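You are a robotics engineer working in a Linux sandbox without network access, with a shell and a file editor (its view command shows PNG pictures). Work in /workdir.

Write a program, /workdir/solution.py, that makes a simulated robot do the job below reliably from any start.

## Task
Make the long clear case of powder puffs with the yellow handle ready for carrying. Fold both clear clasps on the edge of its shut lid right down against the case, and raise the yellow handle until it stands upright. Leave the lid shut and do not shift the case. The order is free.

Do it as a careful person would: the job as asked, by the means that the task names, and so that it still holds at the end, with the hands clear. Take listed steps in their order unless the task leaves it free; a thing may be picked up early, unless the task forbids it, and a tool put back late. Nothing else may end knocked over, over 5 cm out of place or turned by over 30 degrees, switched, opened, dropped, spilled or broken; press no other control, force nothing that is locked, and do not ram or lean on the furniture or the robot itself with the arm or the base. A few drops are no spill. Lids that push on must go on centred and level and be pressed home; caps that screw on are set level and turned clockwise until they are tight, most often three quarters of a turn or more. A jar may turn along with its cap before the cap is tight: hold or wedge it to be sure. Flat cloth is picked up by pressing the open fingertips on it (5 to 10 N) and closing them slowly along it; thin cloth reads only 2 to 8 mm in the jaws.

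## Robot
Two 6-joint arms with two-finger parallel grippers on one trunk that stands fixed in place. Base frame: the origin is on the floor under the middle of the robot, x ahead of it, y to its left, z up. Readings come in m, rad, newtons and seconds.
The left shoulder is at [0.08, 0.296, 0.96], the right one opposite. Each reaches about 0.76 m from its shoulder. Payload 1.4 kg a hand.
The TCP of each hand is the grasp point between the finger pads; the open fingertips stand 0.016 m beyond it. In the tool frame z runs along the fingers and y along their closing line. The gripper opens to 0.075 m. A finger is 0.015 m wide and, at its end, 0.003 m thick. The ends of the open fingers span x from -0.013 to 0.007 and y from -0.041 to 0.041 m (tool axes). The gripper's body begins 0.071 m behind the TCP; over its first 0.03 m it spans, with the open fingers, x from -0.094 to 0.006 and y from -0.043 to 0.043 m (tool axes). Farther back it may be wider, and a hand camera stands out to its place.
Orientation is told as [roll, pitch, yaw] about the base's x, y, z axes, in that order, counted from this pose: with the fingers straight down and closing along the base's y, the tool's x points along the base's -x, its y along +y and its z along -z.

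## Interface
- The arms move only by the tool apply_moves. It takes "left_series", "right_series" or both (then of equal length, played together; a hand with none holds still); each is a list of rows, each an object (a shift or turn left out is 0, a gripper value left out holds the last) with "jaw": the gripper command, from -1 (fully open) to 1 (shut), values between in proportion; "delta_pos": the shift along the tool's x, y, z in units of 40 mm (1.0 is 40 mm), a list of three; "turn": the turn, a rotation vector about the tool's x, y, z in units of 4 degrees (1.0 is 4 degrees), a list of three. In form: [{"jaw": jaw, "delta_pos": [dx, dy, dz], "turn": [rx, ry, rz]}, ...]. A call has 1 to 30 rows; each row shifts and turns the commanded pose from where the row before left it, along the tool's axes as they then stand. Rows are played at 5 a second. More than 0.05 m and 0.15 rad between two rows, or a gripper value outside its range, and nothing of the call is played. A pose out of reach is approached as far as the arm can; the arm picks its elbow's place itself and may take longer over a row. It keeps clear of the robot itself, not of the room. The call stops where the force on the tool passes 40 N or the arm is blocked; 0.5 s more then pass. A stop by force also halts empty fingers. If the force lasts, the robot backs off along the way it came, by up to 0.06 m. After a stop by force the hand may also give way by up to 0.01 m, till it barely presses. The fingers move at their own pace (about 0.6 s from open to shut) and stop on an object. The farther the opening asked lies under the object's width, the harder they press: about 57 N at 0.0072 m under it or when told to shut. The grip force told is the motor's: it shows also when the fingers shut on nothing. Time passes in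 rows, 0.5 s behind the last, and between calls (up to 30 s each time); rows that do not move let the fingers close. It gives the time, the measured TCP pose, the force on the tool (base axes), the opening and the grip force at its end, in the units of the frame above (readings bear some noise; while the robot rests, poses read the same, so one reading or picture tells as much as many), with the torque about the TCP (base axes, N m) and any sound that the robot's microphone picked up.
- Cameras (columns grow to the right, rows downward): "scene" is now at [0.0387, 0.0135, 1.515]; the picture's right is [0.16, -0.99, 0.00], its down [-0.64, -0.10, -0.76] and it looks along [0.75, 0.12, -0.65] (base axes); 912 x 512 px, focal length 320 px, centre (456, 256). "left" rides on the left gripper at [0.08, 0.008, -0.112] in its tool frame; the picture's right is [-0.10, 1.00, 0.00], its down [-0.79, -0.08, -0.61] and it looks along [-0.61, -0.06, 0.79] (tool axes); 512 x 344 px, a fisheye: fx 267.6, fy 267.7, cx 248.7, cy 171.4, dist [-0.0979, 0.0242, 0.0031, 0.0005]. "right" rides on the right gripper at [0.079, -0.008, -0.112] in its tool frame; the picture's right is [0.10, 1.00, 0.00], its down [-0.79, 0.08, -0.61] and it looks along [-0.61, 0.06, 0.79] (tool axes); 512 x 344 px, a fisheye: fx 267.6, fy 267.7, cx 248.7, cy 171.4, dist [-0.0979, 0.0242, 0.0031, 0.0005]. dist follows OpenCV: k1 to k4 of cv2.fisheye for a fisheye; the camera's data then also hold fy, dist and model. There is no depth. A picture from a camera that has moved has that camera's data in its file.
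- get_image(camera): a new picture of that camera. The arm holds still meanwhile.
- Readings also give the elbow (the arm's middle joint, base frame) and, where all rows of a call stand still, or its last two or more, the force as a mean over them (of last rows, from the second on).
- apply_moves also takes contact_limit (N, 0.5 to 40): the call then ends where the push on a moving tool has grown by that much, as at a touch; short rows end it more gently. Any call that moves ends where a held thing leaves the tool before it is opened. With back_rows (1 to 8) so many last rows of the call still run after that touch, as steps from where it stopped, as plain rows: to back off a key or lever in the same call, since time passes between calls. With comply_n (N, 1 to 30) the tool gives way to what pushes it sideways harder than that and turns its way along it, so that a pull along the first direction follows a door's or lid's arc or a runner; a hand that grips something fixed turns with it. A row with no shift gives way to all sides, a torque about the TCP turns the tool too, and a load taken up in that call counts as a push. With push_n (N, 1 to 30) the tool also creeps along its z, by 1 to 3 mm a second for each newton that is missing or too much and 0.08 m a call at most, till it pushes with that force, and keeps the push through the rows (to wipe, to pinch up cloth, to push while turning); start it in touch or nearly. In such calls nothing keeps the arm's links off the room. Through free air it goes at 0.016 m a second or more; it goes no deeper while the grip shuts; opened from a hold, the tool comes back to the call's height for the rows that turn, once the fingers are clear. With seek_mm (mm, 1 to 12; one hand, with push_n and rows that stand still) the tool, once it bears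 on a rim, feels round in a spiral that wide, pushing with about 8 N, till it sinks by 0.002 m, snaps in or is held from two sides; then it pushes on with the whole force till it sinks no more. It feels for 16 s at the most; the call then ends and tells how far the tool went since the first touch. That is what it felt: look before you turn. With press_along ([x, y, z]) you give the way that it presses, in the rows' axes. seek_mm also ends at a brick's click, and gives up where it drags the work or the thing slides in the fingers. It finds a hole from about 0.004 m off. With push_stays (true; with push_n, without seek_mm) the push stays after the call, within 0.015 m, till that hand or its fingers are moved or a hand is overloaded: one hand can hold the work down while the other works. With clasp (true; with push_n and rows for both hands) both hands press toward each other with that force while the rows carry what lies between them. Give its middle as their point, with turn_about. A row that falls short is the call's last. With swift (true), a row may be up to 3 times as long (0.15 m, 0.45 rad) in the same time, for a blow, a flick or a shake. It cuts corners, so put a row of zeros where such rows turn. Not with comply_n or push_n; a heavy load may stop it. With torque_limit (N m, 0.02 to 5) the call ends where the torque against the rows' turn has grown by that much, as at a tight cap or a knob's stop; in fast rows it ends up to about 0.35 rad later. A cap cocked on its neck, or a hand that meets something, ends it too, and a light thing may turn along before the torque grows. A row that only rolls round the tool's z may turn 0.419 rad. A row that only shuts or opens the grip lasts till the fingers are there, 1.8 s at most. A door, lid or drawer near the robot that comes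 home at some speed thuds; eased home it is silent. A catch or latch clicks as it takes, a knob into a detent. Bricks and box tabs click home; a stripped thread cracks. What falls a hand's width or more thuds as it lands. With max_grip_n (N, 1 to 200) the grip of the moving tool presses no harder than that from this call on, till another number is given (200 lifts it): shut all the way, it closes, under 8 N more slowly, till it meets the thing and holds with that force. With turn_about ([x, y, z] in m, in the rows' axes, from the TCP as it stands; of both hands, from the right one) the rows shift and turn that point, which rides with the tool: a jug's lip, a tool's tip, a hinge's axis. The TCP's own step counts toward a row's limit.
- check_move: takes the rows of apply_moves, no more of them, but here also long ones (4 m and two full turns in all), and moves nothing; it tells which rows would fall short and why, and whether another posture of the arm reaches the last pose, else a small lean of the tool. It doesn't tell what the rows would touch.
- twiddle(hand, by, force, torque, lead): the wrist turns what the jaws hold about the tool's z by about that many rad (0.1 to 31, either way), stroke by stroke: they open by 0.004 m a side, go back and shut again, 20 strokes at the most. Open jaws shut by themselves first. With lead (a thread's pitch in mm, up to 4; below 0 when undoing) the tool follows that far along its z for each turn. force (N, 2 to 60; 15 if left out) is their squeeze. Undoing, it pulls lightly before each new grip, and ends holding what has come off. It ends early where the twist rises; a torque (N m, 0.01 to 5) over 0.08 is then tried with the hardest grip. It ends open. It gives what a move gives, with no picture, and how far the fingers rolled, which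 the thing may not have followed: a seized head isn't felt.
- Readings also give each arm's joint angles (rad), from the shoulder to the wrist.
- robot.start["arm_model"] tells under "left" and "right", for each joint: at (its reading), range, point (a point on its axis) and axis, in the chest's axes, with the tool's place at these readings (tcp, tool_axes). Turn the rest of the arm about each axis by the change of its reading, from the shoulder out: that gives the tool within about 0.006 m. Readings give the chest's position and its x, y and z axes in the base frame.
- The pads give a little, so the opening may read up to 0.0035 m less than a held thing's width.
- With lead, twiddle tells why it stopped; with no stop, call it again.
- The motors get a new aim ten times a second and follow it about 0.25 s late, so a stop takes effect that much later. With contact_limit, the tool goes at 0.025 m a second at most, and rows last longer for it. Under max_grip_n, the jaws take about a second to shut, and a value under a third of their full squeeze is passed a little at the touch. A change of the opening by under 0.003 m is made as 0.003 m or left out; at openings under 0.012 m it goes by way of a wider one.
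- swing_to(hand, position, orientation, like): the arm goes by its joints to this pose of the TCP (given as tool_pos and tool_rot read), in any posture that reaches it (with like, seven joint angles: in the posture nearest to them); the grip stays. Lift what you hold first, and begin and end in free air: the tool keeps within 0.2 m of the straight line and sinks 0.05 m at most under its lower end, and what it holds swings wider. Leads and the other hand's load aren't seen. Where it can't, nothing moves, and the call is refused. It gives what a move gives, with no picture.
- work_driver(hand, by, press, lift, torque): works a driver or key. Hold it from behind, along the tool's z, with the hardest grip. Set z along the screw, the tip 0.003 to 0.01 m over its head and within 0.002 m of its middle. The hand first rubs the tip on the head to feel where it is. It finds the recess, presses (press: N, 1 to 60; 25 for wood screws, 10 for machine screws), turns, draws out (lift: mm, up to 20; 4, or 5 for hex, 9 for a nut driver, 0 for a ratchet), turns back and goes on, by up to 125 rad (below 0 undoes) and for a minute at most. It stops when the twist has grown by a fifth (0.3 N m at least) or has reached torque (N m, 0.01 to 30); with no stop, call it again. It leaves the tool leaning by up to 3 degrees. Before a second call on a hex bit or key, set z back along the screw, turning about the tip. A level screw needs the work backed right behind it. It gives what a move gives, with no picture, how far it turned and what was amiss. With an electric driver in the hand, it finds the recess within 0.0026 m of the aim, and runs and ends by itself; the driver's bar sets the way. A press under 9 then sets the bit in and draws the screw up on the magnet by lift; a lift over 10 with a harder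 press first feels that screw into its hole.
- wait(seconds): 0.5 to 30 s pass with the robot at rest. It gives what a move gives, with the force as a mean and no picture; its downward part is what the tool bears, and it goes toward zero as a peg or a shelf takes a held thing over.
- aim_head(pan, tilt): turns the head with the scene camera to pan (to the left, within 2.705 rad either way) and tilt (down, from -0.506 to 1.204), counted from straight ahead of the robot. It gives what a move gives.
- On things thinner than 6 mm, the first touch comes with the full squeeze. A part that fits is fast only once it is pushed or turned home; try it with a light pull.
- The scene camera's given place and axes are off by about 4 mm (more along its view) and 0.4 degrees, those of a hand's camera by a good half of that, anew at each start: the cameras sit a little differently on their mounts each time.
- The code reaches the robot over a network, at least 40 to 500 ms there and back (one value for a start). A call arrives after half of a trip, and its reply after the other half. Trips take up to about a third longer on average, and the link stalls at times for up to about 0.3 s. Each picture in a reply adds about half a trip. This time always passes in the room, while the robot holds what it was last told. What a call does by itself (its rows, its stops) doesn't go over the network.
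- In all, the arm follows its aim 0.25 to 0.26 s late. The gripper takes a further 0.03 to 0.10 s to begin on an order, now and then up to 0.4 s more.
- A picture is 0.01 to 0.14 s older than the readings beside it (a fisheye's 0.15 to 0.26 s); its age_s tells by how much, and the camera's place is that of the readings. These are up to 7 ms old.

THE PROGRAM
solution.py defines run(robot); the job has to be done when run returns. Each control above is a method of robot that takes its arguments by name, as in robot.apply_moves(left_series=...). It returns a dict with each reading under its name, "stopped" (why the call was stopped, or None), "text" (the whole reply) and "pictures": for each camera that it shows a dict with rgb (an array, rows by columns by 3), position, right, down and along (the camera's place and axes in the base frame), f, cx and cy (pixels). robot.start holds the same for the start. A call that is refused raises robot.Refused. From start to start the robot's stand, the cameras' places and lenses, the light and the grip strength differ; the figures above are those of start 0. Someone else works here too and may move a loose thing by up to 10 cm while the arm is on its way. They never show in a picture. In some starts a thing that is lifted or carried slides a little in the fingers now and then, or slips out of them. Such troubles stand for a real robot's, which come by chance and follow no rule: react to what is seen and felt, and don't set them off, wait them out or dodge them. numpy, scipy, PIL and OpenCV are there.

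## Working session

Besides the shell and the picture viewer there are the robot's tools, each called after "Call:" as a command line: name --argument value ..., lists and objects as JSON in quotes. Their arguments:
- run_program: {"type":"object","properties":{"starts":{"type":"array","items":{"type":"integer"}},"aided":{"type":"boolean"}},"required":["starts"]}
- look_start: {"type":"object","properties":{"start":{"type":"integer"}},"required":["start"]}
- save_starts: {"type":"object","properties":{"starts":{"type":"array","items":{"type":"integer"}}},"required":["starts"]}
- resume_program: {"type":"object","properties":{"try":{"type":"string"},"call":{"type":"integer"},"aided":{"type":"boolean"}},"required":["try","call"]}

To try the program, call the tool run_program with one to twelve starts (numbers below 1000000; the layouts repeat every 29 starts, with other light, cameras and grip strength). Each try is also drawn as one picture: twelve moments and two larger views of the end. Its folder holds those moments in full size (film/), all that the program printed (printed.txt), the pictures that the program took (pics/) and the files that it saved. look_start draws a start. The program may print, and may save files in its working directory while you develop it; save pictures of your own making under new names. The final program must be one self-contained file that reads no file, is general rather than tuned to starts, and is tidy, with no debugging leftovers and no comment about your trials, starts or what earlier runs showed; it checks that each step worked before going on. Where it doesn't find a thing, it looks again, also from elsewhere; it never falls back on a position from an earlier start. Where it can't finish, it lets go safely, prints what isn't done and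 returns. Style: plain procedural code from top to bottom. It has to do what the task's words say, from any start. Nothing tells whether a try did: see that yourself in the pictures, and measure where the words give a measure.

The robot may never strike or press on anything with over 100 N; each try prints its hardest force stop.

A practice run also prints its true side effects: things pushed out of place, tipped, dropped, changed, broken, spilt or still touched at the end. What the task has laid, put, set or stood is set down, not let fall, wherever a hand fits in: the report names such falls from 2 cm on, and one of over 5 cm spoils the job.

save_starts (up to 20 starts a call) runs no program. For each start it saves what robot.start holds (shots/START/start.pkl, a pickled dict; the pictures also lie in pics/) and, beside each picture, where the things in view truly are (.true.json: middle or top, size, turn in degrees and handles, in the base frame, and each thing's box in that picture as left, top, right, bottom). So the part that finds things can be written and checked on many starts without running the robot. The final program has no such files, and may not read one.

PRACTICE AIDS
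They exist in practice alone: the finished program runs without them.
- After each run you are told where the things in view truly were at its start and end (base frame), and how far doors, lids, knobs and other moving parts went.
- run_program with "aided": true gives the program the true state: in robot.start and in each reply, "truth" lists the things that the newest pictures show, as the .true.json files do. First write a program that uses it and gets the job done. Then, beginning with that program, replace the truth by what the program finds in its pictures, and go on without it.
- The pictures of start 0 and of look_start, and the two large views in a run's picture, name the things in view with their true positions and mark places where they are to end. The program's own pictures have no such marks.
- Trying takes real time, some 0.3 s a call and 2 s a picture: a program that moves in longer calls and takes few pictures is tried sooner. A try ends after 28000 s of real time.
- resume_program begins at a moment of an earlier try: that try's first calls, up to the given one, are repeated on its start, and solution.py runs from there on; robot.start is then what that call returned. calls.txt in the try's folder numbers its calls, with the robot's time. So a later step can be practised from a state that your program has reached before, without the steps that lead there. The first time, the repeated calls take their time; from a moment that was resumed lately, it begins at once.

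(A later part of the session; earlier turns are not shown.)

```bash
cd /workdir/dev && cat mk.sh && cat p1_head.py p2_vision.py p3_find.py
```

```text
#!/bin/sh
cd /workdir/dev
if [ "$1" = final ]; then cat p[1-8]_*.py > ../solution.py; else cat p[1-9]_*.py > ../solution.py; fi
python3 -m py_compile ../solution.py && echo built
"""Makes the clear case ready for carrying: snaps its two clasps shut and raises its handle.

The case is light and the arms are soft and read their own pose only roughly. So every step is
planned from the working hand's own camera, and a clasp is squeezed between two fingers of one
hand: one fingertip presses on the lid, which also holds the case still, the other closes the clasp.
"""
import cv2
import numpy as np
from scipy.ndimage import gaussian_filter1d, map_coordinates
from scipy.optimize import least_squares
from scipy.spatial.transform import Rotation as Rot

X, Y, Z = np.eye(3)

# The case's own frame: origin midway between the handle's pivots, x along the case (to the
# right when facing the clasps), y toward the lid's hinge, z up. Lengths in m.
DIM = dict(span=0.054, reach=0.036, la=0.1318, lb=0.0476, lz=-0.0067, ra=0.1329, rb=0.0486, rz=-0.0217,
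           pitch=0.0435, dz=-0.023, cw=0.0158, c0=-0.0526, z0=-0.0093, c1=-0.0733, z1=-0.0163)
LID_TOP = -0.005
CLASP_X = 0.074
CLASP_PIVOT = np.array([0.0, -0.053, -0.013])
CLASP_OPEN = np.radians(75)

# The arms. A hand's place is that of the point between its fingertips.
JOINTS = [0, 1, 3, 4, 5, 6]
STIFFNESS = np.array([80.0, 80.0, 80.0, 11.0, 10.0, 10.0])  # N m per rad, shoulder to wrist
FRICTION = np.array([0.003, 0.013, 0.007, 0.005, 0.007, 0.005])  # rad by which a joint trails
DOWN = np.diag([-1.0, 1.0, -1.0])
TIP = np.array([0.005, 0.0, 0.016])
FULL_OPENING = 0.075


def turn(axis, angle):
    return Rot.from_rotvec(np.asarray(axis) * angle).as_matrix()


def camera_axes(pic):
    return np.array([pic["right"], pic["down"], pic["along"]]).T


def project(pic, points):
    p = (points - pic["position"]) @ camera_axes(pic)
    if pic.get("model") == "fisheye":
        off = np.maximum(np.hypot(p[..., 0], p[..., 1]), 1e-9)
        angle = np.arctan2(off, p[..., 2])
        scale = angle * np.polyval([*pic["dist"][::-1], 1], angle ** 2) / off
    else:
        scale = 1 / np.maximum(p[..., 2], 1e-3)
    return p[..., :2] * scale[..., None] * [pic["f"], pic.get("fy", pic["f"])] + [pic["cx"], pic["cy"]]


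def rays(pic, pixels):
    p = (pixels - [pic["cx"], pic["cy"]]) / [pic["f"], pic.get("fy", pic["f"])]
    if pic.get("model") == "fisheye":
        off = np.maximum(np.linalg.norm(p, axis=1), 1e-9)
        angle = off
        for _ in range(8):
            angle = off / np.polyval([*pic["dist"][::-1], 1], angle ** 2)
        d = np.column_stack([p * (np.sin(angle) / off)[:, None], np.cos(angle)])
    else:
        d = np.column_stack([p, np.ones(len(p))])
    d = d @ camera_axes(pic).T
    return d / np.linalg.norm(d, axis=1, keepdims=True)


def sample(image, pixels, outside=0.0):
    return map_coordinates(image, [pixels[..., 1], pixels[..., 0]], order=1, cval=outside)


def prepare(pic):
    """Adds to a picture its brightness, its yellowness and where the dark hands hide the view."""
    rgb = cv2.GaussianBlur(pic["rgb"].astype(np.float32), (0, 0), 0.6)
    grey = rgb.mean(axis=2)
    pale = rgb[grey >= np.percentile(grey, 60)]
    white = np.median(pale, axis=0)
    r, g, b = np.moveaxis(rgb / white, 2, 0)
    yellow = (np.minimum(r, 1.5 * g) - b) / (r + b + 0.15) * (g < 1.02 * r)
    dark = (grey < 0.36 * white.mean()) & (yellow < 0.2)
    return dict(pic, position=np.asarray(pic["position"], float), grey=grey / white.mean(),
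                yellow=yellow, dark=dark, mask=yellow > 0.27)


def handle_corners(angle):
    a, r = DIM["span"], DIM["reach"]
    y, z = r * np.cos(angle), r * np.sin(angle)
    return np.array([[-a, -0.07 * y, -0.07 * z], [-a, y, z], [a, y, z], [a, -0.07 * y, -0.07 * z]])


def clasp_corners(side, angle):
    w = DIM["cw"]
    plate = np.array([[-w, DIM["c0"], DIM["z0"]], [-w, DIM["c1"], DIM["z1"]],
                      [w, DIM["c1"], DIM["z1"]], [w, DIM["c0"], DIM["z0"]]])
    return (plate - CLASP_PIVOT) @ turn(X, CLASP_OPEN - angle).T + CLASP_PIVOT + side * CLASP_X * X


def along(a, b, count):
    """Points spread over the line from a to b, and the line's direction at each."""
    a, b = np.asarray(a, float), np.asarray(b, float)
    points = a + np.outer((np.arange(count) + 0.5) / count, b - a)
    return np.hstack([points, np.tile((b - a) / np.linalg.norm(b - a), (count, 1))])


def bright_lines():
    """The lid's top edge, the rim and the dividers, which show as thin bright lines."""
    lines = []
    for a, b, z in ((DIM["la"], DIM["lb"], DIM["lz"]), (DIM["ra"], DIM["rb"], DIM["rz"])):
        lines += [along([-0.052, -b, z], [0.052, -b, z], 12)]
        for s in (-1, 1):
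            lines += [along([s * 0.096, -b, z], [s * 0.126, -b, z], 4), along([s * a, -0.042, z], [s * a, 0.042, z], 9)]
    for k in range(-2, 3):
        lines += [along([k * DIM["pitch"], -0.042, DIM["dz"]], [k * DIM["pitch"], 0.036, DIM["dz"]], 7)]
    return np.vstack(lines)


def clasp_outline(side, angle):
    c = clasp_corners(side, angle)
    return np.vstack([along(c[k], c[(k + 1) % 4], 5) for k in range(4)])


def place(case, points):
    return case["pos"] + points @ case["rot"].T


def shifted(case, step, about):
    """The case shifted by step[:3], turned by step[3:6] about a point, its handle by step[6]."""
    q = turn(step[3:6], 1)
    return dict(case, pos=about + q @ (case["pos"] - about) + step[:3], rot=q @ case["rot"],
                handle=case["handle"] + step[6])


def handle_distance(pic, case, dirs):
    """How far each ray passes from the middle line of the handle, in m."""
    corners = place(case, handle_corners(case["handle"])) - pic["position"]
    best = np.full(len(dirs), np.inf)
    for a, b in zip(corners, corners[1:]):
        start = a - dirs * (dirs @ a)[:, None]
        run = b - a - dirs * (dirs @ (b - a))[:, None]
        t = np.clip(-(start * run).sum(1) / ((run * run).sum(1) + 1e-12), 0, 1)
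        best = np.minimum(best, np.linalg.norm(start + t[:, None] * run, axis=1))
    return best


def handle_misfit(pic, blob):
    """A function that tells, in pixels, how a case's handle and a yellow blob disagree."""
    pixels = np.argwhere(blob)[:, ::-1].astype(float)
    pixels = pixels[::1 + len(pixels) // 400]
    dirs = rays(pic, pixels)
    hidden = cv2.dilate(pic["dark"].astype(np.uint8), np.ones((5, 5), np.uint8)) > 0
    gap = cv2.distanceTransform((~(blob | hidden)).astype(np.uint8), cv2.DIST_L2, 5)

    def misfit(case):
        c = place(case, handle_corners(case["handle"]))
        scale = pic["f"] / np.linalg.norm(c.mean(0) - pic["position"])
        line = np.vstack([np.linspace(a, b, 8) for a, b in zip(c, c[1:])])
        off = handle_distance(pic, case, dirs) * scale
        return np.concatenate([off * np.sqrt(40 / len(dirs)) / max(1, 0.002 * scale),
                               sample(gap, project(pic, line))])
    return misfit


def profiles(pic, case, lines, reach):
    """Brightness across model lines: pixel places, normals, offsets in pixels, values, usable ones."""
    points = place(case, lines[:, :3])
    at = project(pic, points)
    run = project(pic, points + 0.001 * lines[:, 3:] @ case["rot"].T) - at
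    run /= np.linalg.norm(run, axis=1, keepdims=True) + 1e-9
    normal = run[:, ::-1] * [1, -1]
    step = np.maximum(0.5, 0.0004 * pic["f"] / np.linalg.norm(points - pic["position"], axis=1))
    offsets = step[:, None] * np.arange(-reach - 6, reach + 7)
    grid = at[:, None] + offsets[..., None] * normal[:, None]
    values = np.mean([sample(pic["grey"], grid + k * (step[:, None] * run)[:, None]) for k in (-4, -2, 0, 2, 4)], axis=0)
    middle = grid[:, reach:reach + 13]
    usable = sample((pic["dark"] | pic["mask"]).astype(np.float32), middle, 1).max(1) < 0.3
    return at, normal, offsets, values, usable


def line_evidence(pic, case, reach):
    """Model points, and how much each offset across their line looks like that line (0 to 1)."""
    lines = bright_lines()
    at, normal, offsets, values, usable = profiles(pic, case, lines, reach)
    parts = [(lines, at, normal, offsets, -gaussian_filter1d(values, 2.5, order=2) / 0.003 * usable[:, None])]
    for side, angle in zip((-1, 1), case["clasps"]):
        lines = clasp_outline(side, angle)
        at, normal, offsets, values, usable = profiles(pic, case, lines, reach)
        inward = np.sign(((at.mean(0) - at) * normal).sum(1)) * usable
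        parts.append((lines, at, normal, offsets, gaussian_filter1d(values, 2, order=1) / 0.02 * inward[:, None]))
    lines, at, normal, offsets, strength = (np.concatenate(p) for p in zip(*parts))
    strength = np.maximum(strength[:, 6:-6], 0)
    return lines[:, :3], at, normal, offsets[:, 6:-6], strength / (1 + strength)


def fit_case(pic, blob, guess, about, spread):
    """Fits the case to a picture, from a guess that is good to within spread (see shifted)."""
    misfit = handle_misfit(pic, blob)
    rough = least_squares(lambda s: np.r_[misfit(shifted(guess, s * spread, about)), s], np.zeros(7),
                          loss="soft_l1", f_scale=2, max_nfev=40)
    state, doubt = rough.x, np.linalg.inv(rough.jac.T @ rough.jac)
    random = np.random.default_rng(0)

    # The handle alone leaves the case's lean open: try many poses against the clear parts.
    case = shifted(guess, state * spread, about)
    points, at, normal, offsets, strength = line_evidence(pic, case, 40)
    slopes = np.array([((project(pic, place(shifted(guess, (state + 0.01 * e) * spread, about), points)) - at)
                        * normal).sum(1) / 0.01 for e in np.eye(7)]) / (offsets[:, 1] - offsets[:, 0])
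    centre, cloud, inverse = np.zeros(7), 4 * doubt, np.linalg.inv(doubt)
    for blur in (2.5, 2, 1.5, 1, 0.7, 0.5):
        tries = random.multivariate_normal(centre, cloud, 4000)
        index = np.clip(np.rint(tries @ slopes).astype(int) + 40, 0, 80)
        score = gaussian_filter1d(strength, blur)[np.arange(len(points)), index].sum(1)
        best = tries[np.argsort(0.15 * ((tries @ inverse) * tries).sum(1) - score)[:40]]
        centre, cloud = best[:10].mean(0), 1.5 * np.cov(best.T) + 1e-4 * doubt
    state = state + centre

    for reach in (5, 4, 3):
        points, at, normal, offsets, strength = line_evidence(pic, shifted(guess, state * spread, about), reach)
        peak = strength ** 4 + 1e-12
        found = at + normal * ((peak * offsets).sum(1) / peak.sum(1))[:, None]
        weight = strength.max(1) / (offsets[:, 1] - offsets[:, 0])

        def errors(s):
            case = shifted(guess, s * spread, about)
            return np.r_[((project(pic, place(case, points)) - found) * normal).sum(1) * weight, misfit(case), s]
        state = least_squares(errors, state, loss="soft_l1", max_nfev=10).x
    case = shifted(guess, state * spread, about)
    strength = line_evidence(pic, case, 1)[4].max(1)
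    return dict(case, support=strength.sum(), misfit=np.sqrt(np.mean(misfit(case) ** 2)))


def yellow_blobs(pic):
    """The yellow patches of a picture, the largest first; close neighbours count as one."""
    count, labels = cv2.connectedComponents(cv2.dilate(pic["mask"].astype(np.uint8), np.ones((7, 7), np.uint8)))
    blobs = [pic["mask"] & (labels == k) for k in range(1, count)]
    return sorted((b for b in blobs if b.sum() >= 25), key=lambda b: -b.sum())[:6]


def search(pic, like):
    """Fits to every yellow patch a case that stands about as high and as level as the given one."""
    lean = 0.08 if pic.get("model") == "fisheye" else 0.01
    middle = 0.75 * handle_corners(like["handle"])[1:3].mean(0)
    eye = (pic["position"] - like["pos"]) @ like["rot"]
    fits = []
    for blob in yellow_blobs(pic):
        dirs = rays(pic, np.argwhere(blob)[:, ::-1].astype(float)) @ like["rot"]
        if dirs[:, 2].max() > -0.1:
            continue
        flat = eye + dirs * ((middle[2] - eye[2]) / dirs[:, 2:])
        length = np.linalg.svd(flat - flat.mean(0), full_matrices=False)[2][0]
        if not 0.05 < np.ptp(flat @ length) < 0.2:
            continue
        for half in (0, np.pi):
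            yaw = turn(Z, np.arctan2(length[1], length[0]) + half)
            guess = dict(like, pos=place(like, flat.mean(0) - yaw @ middle), rot=like["rot"] @ yaw)
            fits.append(fit_case(pic, blob, guess, guess["pos"], np.array([0.05] * 3 + [lean, lean, 0.2, 0.01])))
    return fits


def best_fit(fits, support):
    good = [fit for fit in fits if fit["support"] >= support and fit["misfit"] < 0.9]
    return max(good, key=lambda fit: fit["support"], default=None)


def picture(robot, camera):
    return prepare(robot.get_image(camera=camera)["pictures"][camera])


def look(robot, arm, case, far=False, handle_doubt=0.01):
    """Updates the case to where this hand's camera sees it; False if the picture doesn't show it."""
    pic = picture(robot, arm["name"])
    blob = pic["mask"].copy()
    blob[blob] = handle_distance(pic, case, rays(pic, np.argwhere(blob)[:, ::-1].astype(float))) < 0.06
    spread = np.array([0.02] * 3 + [0.07] * 3 if far else [0.008] * 3 + [0.025] * 3)
    fits = [fit_case(pic, blob, case, arm["tip"], np.r_[spread, handle_doubt])] if blob.sum() >= 50 else []
    fit = best_fit(fits, 45 if far else 30) or best_fit(search(pic, case), 45)
    if fit:
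        case.update(fit)
    return fit is not None
```

```bash
cd /workdir/dev && cat p4_arm.py p5_job.py p9_log.py
```

```text
def new_arm(start, hand):
    model = start["arm_model"][hand]
    arm = {key: np.array(model[key], float)[JOINTS] for key in ("at", "range", "point", "axis")}
    arm["axis"] /= np.linalg.norm(arm["axis"], axis=1, keepdims=True)
    arm["point"] += start["chest position"]
    arm["home_rot"] = Rot.from_matrix(np.array(model["tool_axes"]).T).as_matrix()
    arm["home_tip"] = np.array(model["tcp"]) + start["chest position"] + arm["home_rot"] @ TIP
    arm.update(name=hand, q=arm["at"], way=np.zeros(6), bias=np.zeros(6), load=np.zeros(6), clicks=0)
    take_readings(arm, start)
    arm["command"] = arm["tip"], arm["rot"]
    return arm


def forward(arm, q):
    """The hand's place, its axes and the Jacobian at these joint angles."""
    rot, shift, points, axes = np.eye(3), np.zeros(3), [], []
    turns = Rot.from_rotvec(arm["axis"] * (q - arm["at"])[:, None]).as_matrix()
    for point, axis, joint in zip(arm["point"], arm["axis"], turns):
        points.append(rot @ point + shift)
        axes.append(rot @ axis)
        shift = shift + rot @ (point - joint @ point)
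        rot = rot @ joint
    tip = rot @ arm["home_tip"] + shift
    return tip, rot @ arm["home_rot"], np.vstack([np.cross(axes, tip - points).T, np.transpose(axes)])


def inverse(arm, tip, rot, q):
    """Joint angles near q for a pose, and how far they are from their ends (below 0: out of reach)."""
    low, high = arm["range"].T
    for _ in range(40):
        p, r, jacobian = forward(arm, q)
        error = np.r_[tip - p, 0.2 * Rot.from_matrix(rot @ r.T).as_rotvec()]
        if np.linalg.norm(error) < 3e-5:
            return q, min((q - low).min(), (high - q).min())
        jacobian[3:] *= 0.2
        step = np.linalg.solve(jacobian.T @ jacobian + 1e-4 * np.eye(6), jacobian.T @ error)
        q = np.clip(q + step * min(1, 0.4 / np.abs(step).max()), low, high)
    return q, -np.linalg.norm(error)


def take_readings(arm, reply):
    hand = arm["name"]
    arm["rot"] = Rot.from_euler("xyz", reply[hand + "_tool_rot"]).as_matrix() @ DOWN
    arm["tip"] = np.array(reply[hand + "_tool_pos"]) + arm["rot"] @ TIP
    arm["q"] = inverse(arm, arm["tip"], arm["rot"], np.array(reply[hand + "_joint angles"])[JOINTS])[0]
    arm["gap"] = reply[hand + "_finger_gap"]
    arm["clicks"] += "click" in reply.get("text", "")


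def between(start, end, step, swing):
    """Poses from start to end, at most step (m) and swing (rad) apart."""
    (p0, r0), (p1, r1) = start, end
    rotation = Rot.from_matrix(r1 @ r0.T).as_rotvec()
    count = int(max(np.linalg.norm(p1 - p0) / step, np.linalg.norm(rotation) / swing)) + 1
    return [(p0 + (p1 - p0) * k / count, turn(rotation, k / count) @ r0) for k in range(1, count + 1)]


def play(robot, arm, commands, opening=None, step=0.035, **options):
    """Commands these poses one after the other; False if the arm was stopped or fell short."""
    jaw = {} if opening is None else {"jaw": 1 - 2 * opening / FULL_OPENING}
    poses = [arm["command"]]
    for command in commands:
        poses += between(poses[-1], command, step, 0.13)
    rows = [dict(jaw, delta_pos=(r0.T @ (p1 - r1 @ TIP - p0 + r0 @ TIP) / 0.04).tolist(),
                 turn=(Rot.from_matrix(r0.T @ r1).as_rotvec(degrees=True) / 4).tolist())
            for (p0, r0), (p1, r1) in zip(poses, poses[1:])] + [jaw]
    for first in range(0, len(rows), 30):
        reply = robot.apply_moves(**{arm["name"] + "_series": rows[first:first + 30]}, **options)
        take_readings(arm, reply)
        if reply["stopped"] or "out of reach" in reply["text"]:
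            arm.update(command=(arm["tip"], arm["rot"]), way=np.zeros(6), load=np.zeros(6))
            return False
    arm["command"] = poses[-1]
    return True


def move(robot, arm, path, opening=None, step=0.03, **options):
    """Leads the hand through poses, with each joint commanded ahead of its friction."""
    poses, q, commands = [(arm["tip"], arm["rot"])], arm["q"], []
    for pose in path:
        poses += between(poses[-1], pose, step, min(0.11, 10 * step))
    for tip, rot in poses[1:]:
        last, q = q, inverse(arm, tip, rot, q)[0]
        arm["way"] = np.clip(arm["way"] + (q - last) / 0.002, -1, 1)
        commands.append(forward(arm, q + FRICTION * arm["way"] + arm["bias"] + arm["load"])[:2])
    arm["goal"] = q
    return play(robot, arm, commands, opening, **options)


def settle(robot, arm, pose, opening=None, step=0.03):
    """Moves through free air to a pose, and learns from what is left how the joints sag."""
    for _ in range(3):
        if not move(robot, arm, [pose], opening, step):
            return False
        arm["bias"] = np.clip(arm["bias"] + 0.4 * (arm["goal"] - arm["q"]), -0.025, 0.025)
        if np.linalg.norm(arm["tip"] - pose[0]) < 0.003:
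            break
    return True


def press(robot, arm, force, point):
    """Winds up the springy joints so that the hand, staying put, bears down at a point with this force."""
    wrench = np.r_[-force * Z, np.cross(point - arm["tip"], -force * Z)]
    load = forward(arm, arm["q"])[2].T @ wrench / STIFFNESS
    free = inverse(arm, *arm["command"], arm["q"] + arm["load"])[0] - arm["load"]
    ramp, arm["load"] = np.linspace(arm["load"], load, 11)[1:], load
    return play(robot, arm, [forward(arm, free + part)[:2] for part in ramp], step=0.02)


def grip(robot, arm, opening, force=200):
    return play(robot, arm, [arm["command"]], opening, max_grip_n=force)


def park(robot, arm):
    """Lifts the open hand clear and takes it back beside its shoulder."""
    side = 1 if arm["name"] == "left" else -1
    rest = np.array([0.26, 0.37 * side, 0.99])
    lifted = arm["tip"] + 0.6 * max(0, rest[2] - arm["tip"][2]) * Z - 0.04 * arm["rot"][:, 2]
    for _ in range(2):
        if move(robot, arm, [(lifted, arm["rot"]), (rest, turn(Z, 0.3 * side) @ DOWN)], FULL_OPENING):
            break
        lifted = arm["tip"]


def facing(yaw, tilt):
    """Hand axes in the case's frame: yaw 0 faces the clasps, tilt counts from straight down (degrees)."""
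    return turn(Z, np.radians(yaw + 90)) @ turn(Y, -np.radians(tilt)) @ DOWN


def at(case, point, rot):
    """A pose given in the case's frame, in the base frame."""
    return place(case, np.asarray(point, float)), case["rot"] @ rot


def local(case, point):
    return (point - case["pos"]) @ case["rot"]


def ease(arm, poses):
    """How easily the arm takes all these poses: its least room in any joint, up to a comfortable amount."""
    return min(0.5, *(inverse(arm, tip, rot, arm["at"])[1] for tip, rot in poses))


def find_case(robot, arms, like, pictures):
    """Searches the given pictures for the case, then looks around with the hands out of the way."""
    case = best_fit([fit for pic in pictures for fit in search(prepare(pic), like)], 50)
    if case:
        return case
    for arm in arms:
        park(robot, arm)
    for pan, tilt in ((0, 0.9), (-0.7, 0.9), (0.7, 0.9), (0, 0.6)):
        robot.aim_head(pan=pan, tilt=tilt)
        case = best_fit([fit for name in ("scene", "left", "right") for fit in search(picture(robot, name), like)], 45)
        if case:
            return case
    return None


def survey(robot, arms, arm, case, yaw):
    """Brings a hand near the case and finds the case in that hand's camera."""
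    for tilt in (40, 30, 45):
        rot = facing(yaw, tilt)
        point = 0.08 * Z - 0.1 * turn(Z, np.radians(yaw)) @ Y
        move(robot, arm, [at(case, point, rot)], FULL_OPENING)
        if look(robot, arm, case, far=True):
            if np.linalg.norm(local(case, arm["tip"]) - point) < 0.05:
                return True
        else:
            park(robot, arm)
            case.update(find_case(robot, arms, case, [robot.get_image(camera="scene")["pictures"]["scene"]]) or {})
    return False


def hover(robot, arm, case, points, rot, opening):
    """Closes in on the last of these points, with a new look at each."""
    for point in points:
        if not (settle(robot, arm, at(case, point, rot), opening) and look(robot, arm, case)):
            return False
    return np.linalg.norm(local(case, arm["tip"]) - points[-1]) < 0.01


def pinch_clasp(robot, arm, case, side, force):
    """Folds a clasp down with the lower finger and squeezes it home; True if the arm got that far."""
    opening = 0.068
    x = side * (CLASP_X + 0.002) - 0.0065
    rots = [facing(0, 32) @ turn(Z, np.pi / 2) @ turn(Y, -np.radians(lean)) for lean in (0, 10, 20, 30)]
    rot = max(rots, key=lambda r: ease(arm, [at(case, [x, -0.035, z], r) for z in (-0.025, 0.045)]))
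    half = rot[:, 1] * opening / 2

    def lower_tip(*path):
        return [np.array([x, y, z]) + half for y, z in path]

    def trace(*path):
        return move(robot, arm, [at(case, point, rot) for point in lower_tip(*path)], step=0.005)

    if not hover(robot, arm, case, lower_tip((-0.072, 0.03), (-0.068, 0.006)), rot, opening):
        return False
    done = trace((-0.068, -0.01), (-0.067, -0.019), (-0.0645, -0.025), (-0.062, -0.029))
    # Round the clasp's lip, until the upper fingertip stands on the lid.
    done = done and trace((-0.067, -0.022), (-0.075, -0.022), (-0.064, -0.04), (-0.063, -0.046))
    upper = arm["tip"] + arm["rot"][:, 1] * opening / 2
    done = done and abs(local(case, upper)[2] - LID_TOP) < 0.006 and press(robot, arm, force, upper)
    if done:
        clicks = arm["clicks"]
        for squeeze in (20, 32, 44, 200):
            if not grip(robot, arm, 0.05, squeeze) or arm["clicks"] > clicks or arm["gap"] < 0.056:
                break
    grip(robot, arm, opening)
    press(robot, arm, 0, upper)
    start = local(case, arm["tip"])
    move(robot, arm, [at(case, point, rot) for point in (start + [0, -0.012, 0.016], *lower_tip((-0.078, 0.02)))], step=0.01)
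    return done


def shut_clasp(robot, arms, arm, case, side):
    for force in (18, 22, 25):
        clicks = arm["clicks"]
        pinched = pinch_clasp(robot, arm, case, side, force)
        shut = arm["clicks"] > clicks
        if pinched:
            case["clasps"][side > 0] = 0.0 if shut else np.radians(11)
        if shut:
            return True
        survey(robot, arms, arm, case, 0)
    return False


def lift_handle(robot, arm, case, rot):
    """Pinches the flat handle's bar and turns the hand with it, well up."""
    angle, bar = np.radians(55), np.array([0, DIM["reach"], LID_TOP])
    # The hand's pose reads differently once it has turned, so look at the case from there first.
    end = turn(X, angle)
    if not hover(robot, arm, case, [end @ bar + 0.02 * Z, end @ bar + 0.005 * Z], end @ rot, 0.03):
        return False
    turned = dict(case)
    if not hover(robot, arm, case, [bar + 0.035 * Z, bar + 0.016 * Z], rot, 0.028):
        return False
    if not (move(robot, arm, [at(case, bar - 0.004 * Z, rot)], step=0.005) and grip(robot, arm, 0.007, 20)):
        return False
    held = 0.008 < arm["gap"] < 0.015
    if held:
        tip, axes, path = local(case, arm["tip"]), case["rot"].T @ arm["rot"], []
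        for share in np.linspace(0, 1, 9)[1:]:
            swing = turn(X, share * angle)
            (p0, r0), (p1, r1) = (at(seen, swing @ tip, swing @ axes) for seen in (case, turned))
            path.append((p0 + share * (p1 - p0), turn(Rot.from_matrix(r1 @ r0.T).as_rotvec(), share) @ r0))
        held = move(robot, arm, path, step=0.008)
        case["handle"] = angle
    grip(robot, arm, 0.03)
    return held


def nudge_handle(robot, arm, case, rot, beyond):
    """Pushes the raised handle against its stop with the rear finger."""
    opening = 0.06
    edge = 0.042 * np.array([0, np.cos(case["handle"]), np.sin(case["handle"])])
    path = [[0, edge[1] + 0.008, min(edge[2] - 0.012, 0.026)], [0, 0.018, 0.028], [0, 0.003 - beyond, 0.03]]
    done = move(robot, arm, [at(case, point - Y * opening / 2, rot) for point in path], opening, step=0.004)
    move(robot, arm, [at(case, point, rot) for point in ([0, -0.01, 0.03], [0, 0, 0.05])], step=0.008)
    case["handle"] = np.pi / 2
    return done


def raise_handle(robot, arms, case):
    def poses(rot):
        swings = [turn(X, a) for a in np.radians([0, 55])]
        return [at(case, s @ Y * DIM["reach"] + z * Z, s @ rot) for s in swings for z in (0, 0.03)]

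    choices = [(arm, yaw, facing(yaw, tilt)) for tilt in (38, 45, 30, 20) for arm in arms for yaw in (-90, 90)]
    arm, yaw, rot = max(choices, key=lambda c: ease(c[0], poses(c[2])))
    upright = survey(robot, arms, arm, case, yaw) and lift_handle(robot, arm, case, rot)
    settle(robot, arm, at(case, [0, 0.014, 0.04], rot), 0.06, step=0.01)
    look(robot, arm, case, handle_doubt=0.5)
    nudge_handle(robot, arm, case, rot, 0.002)
    look(robot, arm, case, handle_doubt=0.5)
    park(robot, arm)
    return upright


def run(robot):
    arms = [new_arm(robot.start, hand) for hand in ("left", "right")]
    like = dict(pos=np.array([0, 0, 0.8]), rot=np.eye(3), handle=0.0, clasps=[CLASP_OPEN, CLASP_OPEN])
    case = find_case(robot, arms, like, robot.start["pictures"].values())
    park(robot, arms[0])
    arm = arms[1]
    survey(robot, arms, arm, case, 0)
    for side in (-1, 1):
        print("clasp", side, shut_clasp(robot, arms, arm, case, side))
    look(robot, arm, case)
    park(robot, arm)
    print("handle", raise_handle(robot, arms, case))


import pickle, traceback
np.set_printoptions(precision=1, suppress=True, linewidth=200)
LOG, OUT, S = [], [], dict(T={}, n=0)
def say(*a): OUT.append(' '.join(map(str, a)))
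def true_case():
    T = S['T']
    if 'carry handle' not in T: return None
    h = T['carry handle']; u = np.array(h['axis']); u = u/np.linalg.norm(u)
    return dict(pos=np.array(h['pivot']), rot=np.array([u, np.cross(Z, u), Z]).T, handle=np.radians(h['now']), clasps=[np.radians(T[k]['now']) if k in T else CLASP_OPEN for k in ('left clasp', 'right clasp')])
def state():
    T = true_case()
    if T is None: return ''
    T0 = S.setdefault('T0', T)
    return '| case %s %.1f H %.0f C %s L %.0f' % ((T['pos']-T0['pos'])@T0['rot']*1000, np.degrees(Rot.from_matrix(T0['rot'].T@T['rot']).as_rotvec()[2]), np.degrees(T['handle']), np.degrees(T['clasps']), S['T'].get('puff case lid', {}).get('now', 0))
class Spy:
    def __init__(self, robot): self.robot = robot; self.start = robot.start; self.Refused = robot.Refused; self.note(robot.start)
    def note(self, r): S['T'].update({x['name']: x for x in r.get('truth', [])}); state()
    def __getattr__(self, name):
        def call(**kw):
            r = getattr(self.robot, name)(**kw); self.note(r); S['n'] += 1
            if name == 'get_image': S['pic'] = r['pictures'][kw['camera']]
            else: S['r'] = r
            return r
        return call
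import sys
def callers(): 
    f = sys._getframe(2); names = []
    while f.f_code.co_name not in ('run', 'logged_run') and len(names) < 3:
        if f.f_code.co_name not in ('hover',) and not f.f_code.co_name.startswith('logged'): names.append(f.f_code.co_name[:7])
        f = f.f_back
    return '<'.join(names[:2])
plain_play, plain_look, plain_run, plain_find = play, look, run, find_case
def logged_play(robot, arm, commands, opening=None, **kw):
    ok = plain_play(robot, arm, commands, opening, **kw); r = S['r']; h = arm['name']; c = S.get('case')
    extra = [l[:160] for l in r['text'].split('\n') if not l.startswith(('t:', 'left_', 'right_', 'chest', 'head', 'stops so far'))]
    if c: say('%3d t%3.0f' % (S['n'], r['t']), h[0], '%-15s' % callers(), 'tip', local(c, arm['tip'])*1000, 'off', (arm['tip']-forward(arm, arm.get('goal', arm['q']))[0])@c['rot']*1000, 'F', (np.array(r[h+'_contact_force'])@c['rot']).round(), 'gap %.1f G%.0f' % (arm['gap']*1000, r[h+'_grasp_force']), state(), *extra)
    return ok
def logged_look(robot, arm, case, *a, **kw):
    S['case'] = case; before = dict(case, clasps=list(case['clasps'])); ok = plain_look(robot, arm, case, *a, **kw); T = true_case()
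    LOG.append(dict(n=S['n'], who=callers(), pic=S['pic'], before=before, after=dict(case, clasps=list(case['clasps'])), ok=ok, T=T, tip=arm['tip'], rot=arm['rot'], q=arm['q'], kw=kw, hand=arm['name'], gap=arm['gap']))
    err = '' if T is None else 'err %s %s' % ((local(case, arm['tip'])-local(T, arm['tip']))*1000, np.degrees(Rot.from_matrix(case['rot'].T@T['rot']).as_rotvec()))
    say('%3d   LOOK' % S['n'], '%-15s' % callers(), 'tip', local(case, arm['tip'])*1000, 'ok' if ok else 'FAILED', 'sup %.0f mis %.2f H %.0f' % (case['support'], case['misfit'], np.degrees(case['handle'])), err, state())
    return ok
def logged_find(*a):
    c = plain_find(*a); S.setdefault('case', c); say('find', c and (c['pos']*1000, round(c['support']))); return c
play, look, find_case = logged_play, logged_look, logged_find
def logged_run(robot):
    try: plain_run(Spy(robot))
    except Exception: say(traceback.format_exc()); print(traceback.format_exc()[-600:])
    open('trace.txt', 'w').write('\n'.join(OUT)+'\n'); pickle.dump(dict(start=dict(robot.start, pictures=None), looks=LOG), open('looks.pkl', 'wb'))
run = logged_run
```

```bash
cd /workdir && ls runs runs/018* | head -60; cat runs/018*/*/trace.txt 2>/dev/null | tr -s ' ' | cut -c1-200 | head -80
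```

```text
runs:
003_start0
004_start1
005_start1
006_start1
007_start1
008_start1
009_start1
010_start1
011_start1
012_start1
013_start1
014_start1
015_start1
016_start1
017_start2
017_start3
017_start4
018_start1

runs/018_start1:
calls.txt
film
film.png
looks.pkl
pics
printed.txt
solution.py
trace.txt
```

```bash
cd /workdir && cat runs/018_start1/trace.txt | tr -s ' ' | cut -c1-200
```

```text
find (array([509.4, 31.7, 830.3]), 85)
 1 t 3 l move<park tip [-419.7 66.3 156. ] off [-3.1 2.3 -0.6] F [ 0. -2. 2.] gap 74.9 G0 | case [0. 0. 0.] 0.0 H -0 C [74.8 74.8] L -0 left joints allow a turn about the tool's z of: [2.094, -2.269]
 2 t 6 r move<survey tip [ -0.4 -101.2 78.1] off [-0.4 -1.2 -1.9] F [-0. 0. 2.] gap 74.9 G0 | case [0. 0. 0.] 0.0 H -0 C [74.8 74.8] L -0 right joints allow a turn about the tool's z of: [2.269, -1.92
 3 LOOK survey tip [ -10.5 -104.3 74.7] ok sup 78 mis 0.43 H -0 err [ 1.2 -6.3 -4.9] [-0.6 2.7 -2. ] | case [0. 0. 0.] 0.0 H -0 C [74.8 74.8] L -0
 4 t 10 r move<settle tip [-82.8 -43.3 45.5] off [-0.3 -0.1 -2.5] F [ 1. -4. 2.] gap 67.9 G0 | case [0. 0. 0.] 0.0 H -0 C [74.8 74.8] L -0 right joints allow a turn about the tool's z of: [0.524, -3.4
 5 LOOK pinch_c<shut_cl tip [-78.6 -43. 42.5] ok sup 72 mis 0.42 H 0 err [ 6. -3.8 -5.1] [ 0.4 1.9 -2.4] | case [0. 0. 0.] 0.0 H -0 C [74.8 74.8] L -0
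 6 t 12 r move<settle tip [-85.1 -39.4 22.6] off [-2.6 -0.3 -1.4] F [ 0. -4. 2.] gap 67.9 G0 | case [0. 0. 0.] 0.0 H -0 C [74.8 74.8] L -0 right joints allow a turn about the tool's z of: [0.524, -3.4
 7 LOOK pinch_c<shut_cl tip [-84.6 -39.8 23.1] ok sup 59 mis 0.39 H -0 err [ 6. -3.7 -4.4] [ 0.2 1.9 -2.5] | case [0. 0. 0.] 0.0 H -0 C [74.8 74.8] L -0
 8 t 15 r move<trace tip [-81.3 -34.9 -11. ] off [ 1.2 -1.7 -0.1] F [-2. -7. 3.] gap 67.9 G0 | case [0. 0. 0.] 0.0 H -0 C [22. 74.8] L -0 right joints allow a turn about the tool's z of: [0.524, -3.49
 9 t 18 r move<trace tip [-81.7 -32.8 -24.1] off [0.8 1.4 3.9] F [-1. -4. 2.] gap 67.9 G1 | case [0. 1.4 0. ] 0.0 H -0 C [20.8 74.8] L -0 right joints allow a turn about the tool's z of: [0.524, -3.49
 10 t 20 r press<pinch_c tip [-83.7 -39.3 -32. ] off [-1.2 -5.1 -4. ] F [-0. -2. 19.] gap 68.6 G4 | case [0. 1.4 0. ] -0.4 H -0 C [20.7 74.8] L -0 right joints allow a turn about the tool's z of: [0.6
 11 t 26 r grip<pinch_c tip [-82.9 -38.1 -31.9] off [-0.4 -3.9 -3.9] F [ 0. -4. 19.] gap 67.2 G17 | case [-0.7 2.1 0. ] -0.4 H -0 C [19.7 74.8] L -0 right joints allow a turn about the tool's z of: [0
 12 t 27 r grip<pinch_c tip [-82.8 -36.9 -31.9] off [-0.3 -2.7 -3.9] F [ 1. -3. 18.] gap 65.5 G28 | case [0. 2.8 0. ] 0.0 H -0 C [ 9.6 74.8] L -0 right joints allow a turn about the tool's z of: [0.69
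 13 t 29 r grip<pinch_c tip [-82.3 -31.7 -28.7] off [ 0.2 2.5 -0.7] F [-1. -4. 18.] gap 62.6 G44 | case [0. 5.7 2. ] 0.0 H -0 C [-0. 74.8] L -0 right joints allow a turn about the tool's z of: [0.698,
 14 t 30 r grip<pinch_c tip [-81.7 -34.6 -32.2] off [ 0.8 -0.5 -4.3] F [-0. -2. 16.] gap 69.3 G4 | case [0. 7.1 0. ] -0.4 H -0 C [-0. 74.8] L -0 right joints allow a turn about the tool's z of: [0.698
 15 t 33 r press<pinch_c tip [-80.9 -27.9 -24.4] off [1.6 6.3 3.5] F [-1. -2. -0.] gap 68.6 G0 | case [0. 7.1 0. ] -0.4 H -0 C [-0. 74.8] L -0 right joints allow a turn about the tool's z of: [0.524, 
 16 t 35 r move<pinch_c tip [-80.9 -49.8 37.9] off [ 1.6 -0.6 -0.1] F [ 0. -0. -2.] gap 68.3 G0 | case [0. 7.1 0. ] -0.4 H -0 C [-0. 74.8] L -0 right joints allow a turn about the tool's z of: [0.524,
 17 t 37 r move<settle tip [ 69.8 -44.8 47.8] off [ 0.3 -1.6 -0.2] F [-4. -6. -0.] gap 68.3 G0 | case [0. 7.1 0. ] -0.4 H -0 C [-0. 74.8] L -0 right joints allow a turn about the tool's z of: [0.873, 
 18 LOOK pinch_c<shut_cl tip [ 64.2 -43.3 56.6] ok sup 46 mis 0.50 H 0 err [ 0.9 -2.5 -0.7] [ 0.2 2.1 -2.7] | case [0. 7.1 0. ] -0.4 H -0 C [-0. 74.] L -0
 19 t 39 r move<settle tip [ 69.6 -38. 26.1] off [0.1 1.2 2.1] F [-0. 1. 2.] gap 68.3 G0 | case [0. 7.1 0. ] -0.4 H -0 C [-0. 74.] L -0 right joints allow a turn about the tool's z of: [0.873, -3.316]
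 20 LOOK pinch_c<shut_cl tip [ 70.5 -37.7 26.3] ok sup 46 mis 0.49 H 0 err [ 1. -2.4 -0.6] [ 0.4 2.1 -2.6] | case [0. 7.1 0. ] -0.4 H -0 C [-0. 74.] L -0
 21 t 42 r move<trace tip [ 71.2 -33.2 -10.1] off [1.7 0. 0.9] F [-2. -5. 1.] gap 68.3 G0 | case [0. 7.1 0. ] -0.4 H -0 C [-0. 16.1] L -0 right joints allow a turn about the tool's z of: [0.873, -3.31
 22 t 45 r move<trace tip [ 72.3 -32.8 -22.5] off [2.8 1.4 5.5] F [-3. -5. 3.] gap 68.6 G0 | case [0. 7.1 0. ] 0.0 H -0 C [-0. 11.2] L -0 right joints allow a turn about the tool's z of: [0.873, -3.31
 23 t 48 r press<pinch_c tip [ 69.6 -38.3 -30.7] off [ 0.1 -4.1 -2.7] F [-0. -3. 20.] gap 68.9 G4 | case [0. 7.1 0. ] 0.0 H -0 C [-0. 11.2] L -0 right joints allow a turn about the tool's z of: [0.873
 24 t 54 r grip<pinch_c tip [ 70.1 -35.7 -29.3] off [ 0.6 -1.5 -1.3] F [ 1. -3. 19.] gap 65.1 G17 | case [0. 7.1 0. ] 0.0 H -0 C [-0. 9.7] L -0 right joints allow a turn about the tool's z of: [0.873,
 25 t 55 r grip<pinch_c tip [ 70.1 -35.1 -29.2] off [ 0.6 -1. -1.2] F [ 0. -4. 19.] gap 64.8 G32 | case [0. 7.1 0. ] 0.0 H -0 C [-0. 8.7] L -0 right joints allow a turn about the tool's z of: [0.873, 
 26 t 56 r grip<pinch_c tip [ 70.9 -32.2 -27.8] off [1.4 2. 0.2] F [-2. -5. 19.] gap 62.3 G39 | case [0. 9.9 1. ] 0.0 H -0 C [-0. -0.] L -0 right joints allow a turn about the tool's z of: [0.873, -3.
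 27 t 57 r grip<pinch_c tip [ 71.4 -32.7 -30.2] off [ 1.9 1.4 -2.2] F [-1. -4. 18.] gap 68.9 G5 | case [ 0.7 10.6 0. ] 0.4 H -0 C [-0. -0.] L -0 right joints allow a turn about the tool's z of: [0.873
 28 t 60 r press<pinch_c tip [ 73.3 -28.2 -22.8] off [3.8 6. 5.2] F [ 0. -0. 1.] gap 68.3 G0 | case [ 0.7 10.6 0. ] 0.4 H -0 C [-0. -0.] L -0 right joints allow a turn about the tool's z of: [0.873, -
 29 t 62 r move<pinch_c tip [ 71.5 -49.6 37.3] off [ 2. -0.4 -0.7] F [-0. 1. -2.] gap 68.3 G0 | case [ 0.7 10.6 0. ] 0.4 H -0 C [-0. -0.] L -0 right joints allow a turn about the tool's z of: [0.873, 
 30 LOOK tip [ 69.6 -54.9 35.5] ok sup 45 mis 0.48 H 0 err [ 0.4 -3.3 -2.6] [ 0.9 1.8 -2.3] | case [ 0.7 10.6 0. ] 0.4 H -0 C [-0. -0.] L -0
 31 t 67 r move<park tip [ 78.6 -476.2 152.8] off [-0.2 -1.6 1.8] F [2. 3. 2.] gap 74.9 G0 | case [ 0.7 10.6 0. ] 0.4 H -0 C [-0. -0.] L -0 right joints allow a turn about the tool's z of: [2.269, -2.
 32 t 71 l move<survey tip [-100.2 1.1 77.9] off [-0.2 1.1 -2.1] F [-3. -0. 2.] gap 74.9 G0 | case [ 0.7 10.6 0. ] 0.4 H -0 C [-0. -0.] L -0 left joints allow a turn about the tool's z of: [1.745, -2.
 33 LOOK survey<raise_h tip [-112.7 7.2 54.4] ok sup 56 mis 0.46 H 0 err [ -8.7 9.1 -19.7] [-1.2 7.2 3.3] | case [ 0.7 10.6 0. ] 0.4 H -0 C [-0. -0.] L -0
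 34 t 74 l move<settle tip [-0.7 23.3 45.6] off [-0.7 -1.5 -1.1] F [-2. 0. 2.] gap 29.7 G0 | case [ 0.7 10.6 0. ] 0.4 H -0 C [-0. -0.] L -0 left joints allow a turn about the tool's z of: [1.222, -2.7
 35 LOOK lift_ha<raise_h tip [11. 31.9 53.4] ok sup 40 mis 0.47 H 0 err [ 2. 24.1 -26.2] [-1. 6.7 1.7] | case [ 0.7 10.6 0. ] 0.4 H -0 C [-0. -0.] L -0
 36 t 75 l move<settle tip [ 0.8 24.8 30.7] off [ 0.8 0. -0.9] F [ 1. -0. 3.] gap 29.7 G0 | case [ 0.7 10.6 0. ] 0.4 H -0 C [-0. -0.] L -0 left joints allow a turn about the tool's z of: [1.222, -2.79
 37 LOOK lift_ha<raise_h tip [ 2.4 25.9 32.3] ok sup 40 mis 0.46 H 0 err [ 1.1 24.6 -23.4] [-0.3 6.7 1.7] | case [ 0.7 10.6 0. ] 0.4 H -0 C [-0. -0.] L -0
 38 t 78 l move<settle tip [-1.4 36.3 29.4] off [-1.4 0.3 -0.6] F [-6. -2. -0.] gap 29.7 G0 | case [ 0.7 10.6 0. ] 0.4 H -0 C [-0. -0.] L -0 left joints allow a turn about the tool's z of: [1.745, -2.
 39 LOOK lift_ha<raise_h tip [-6.3 21.9 24.9] ok sup 35 mis 0.47 H -0 err [ -4.6 10. -27.6] [-2.3 6.4 2.4] | case [ 0.7 10.6 0. ] 0.4 H -0 C [-0. -0.] L -0
 40 t 80 l move<settle tip [-1.2 36.1 10.3] off [-1.2 0.1 -0.7] F [-5. -3. -0.] gap 29.7 G0 | case [ 0.7 10.6 0. ] 0.4 H -0 C [-0. -0.] L -0 left joints allow a turn about the tool's z of: [1.745, -2.
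 41 LOOK lift_ha<raise_h tip [ 0.2 33.5 11.9] ok sup 35 mis 0.46 H -0 err [ -5.4 7. -27.3] [-2.1 6.4 2.1] | case [ 0.7 10.6 0. ] 0.4 H -0 C [-0. -0.] L -0
 42 t 82 l move<lift_ha tip [ 1. 36.3 -8.5] off [1. 0.4 0.5] F [1. 1. 3.] gap 29.7 G0 | case [ 0.7 10.6 0. ] 0.4 H -0 C [-0. -0.] L -0 left joints allow a turn about the tool's z of: [1.745, -2.443]
 43 t 84 l grip<lift_ha tip [ 1.5 35.9 -9. ] off [ 1.5 -0.1 0. ] F [-0. -0. 2.] gap 11.2 G18 | case [ 0.7 12. 0. ] 0.4 H -0 C [-0. -0.] L -0 left joints allow a turn about the tool's z of: [1.745, -2.
 44 t 88 l move<lift_ha tip [-1.8 11.3 22.7] off [0.4 0.7 1.2] F [ 0. -0. 3.] gap 10.9 G18 | case [ 2.1 13.4 0. ] 0.4 H 55 C [-0. -0.] L -0 left joints allow a turn about the tool's z of: [1.222, -2.7
 45 t 90 l grip<lift_ha tip [-2. 11. 22.1] off [0.1 0.4 0.5] F [-1. 0. 2.] gap 30.1 G0 | case [ 2.1 13.4 0. ] 0.4 H 55 C [-0. -0.] L -0 left joints allow a turn about the tool's z of: [1.222, -2.793]
 46 t 93 l move<settle tip [ 0.9 14.7 40.7] off [0.9 0.7 0.7] F [-4. -2. -1.] gap 59.8 G0 | case [ 2.1 13.4 0. ] 0.4 H 55 C [-0. -0.] L -0 left joints allow a turn about the tool's z of: [1.745, -2.26
 47 LOOK raise_h tip [-1.9 14.2 37.8] ok sup 36 mis 0.38 H 54 err [ -2.8 10.3 -29.5] [-2.6 7. 1.9] | case [ 2.1 13.4 0. ] 0.4 H 55 C [-0. -0.] L -0
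 48 t 97 l move<nudge_h tip [ -0.8 -28.7 29.7] off [-0.8 0.3 -0.3] F [ 5. 2. -0.] gap 59.8 G0 | case [ 2.1 13.4 0. ] 0.4 H 83 C [-0. -0.] L -0 left joints allow a turn about the tool's z of: [1.92, -2
 49 t 99 l move<nudge_h tip [ 0.7 -0.4 50.2] off [ 0.7 -0.4 0.2] F [-0. -0. -3.] gap 59.8 G0 | case [ 2.1 13.4 0. ] 0.4 H 83 C [-0. -0.] L -0 left joints allow a turn about the tool's z of: [1.745, -2
 50 LOOK raise_h tip [ 2.5 2. 46.7] ok sup 32 mis 0.28 H 82 err [ 1. 13.3 -32.5] [-3.1 7.3 1.7] | case [ 2.1 13.4 0. ] 0.4 H 83 C [-0. -0.] L -0
 51 t104 l move<park tip [-418.6 61.9 179.6] off [-1.7 0. 0.4] F [-0. -2. -1.] gap 74.9 G0 | case [ 2.1 13.4 0. ] 0.4 H 83 C [-0. -0.] L -0 left joints allow a turn about the tool's z of: [2.094, -2.2
```

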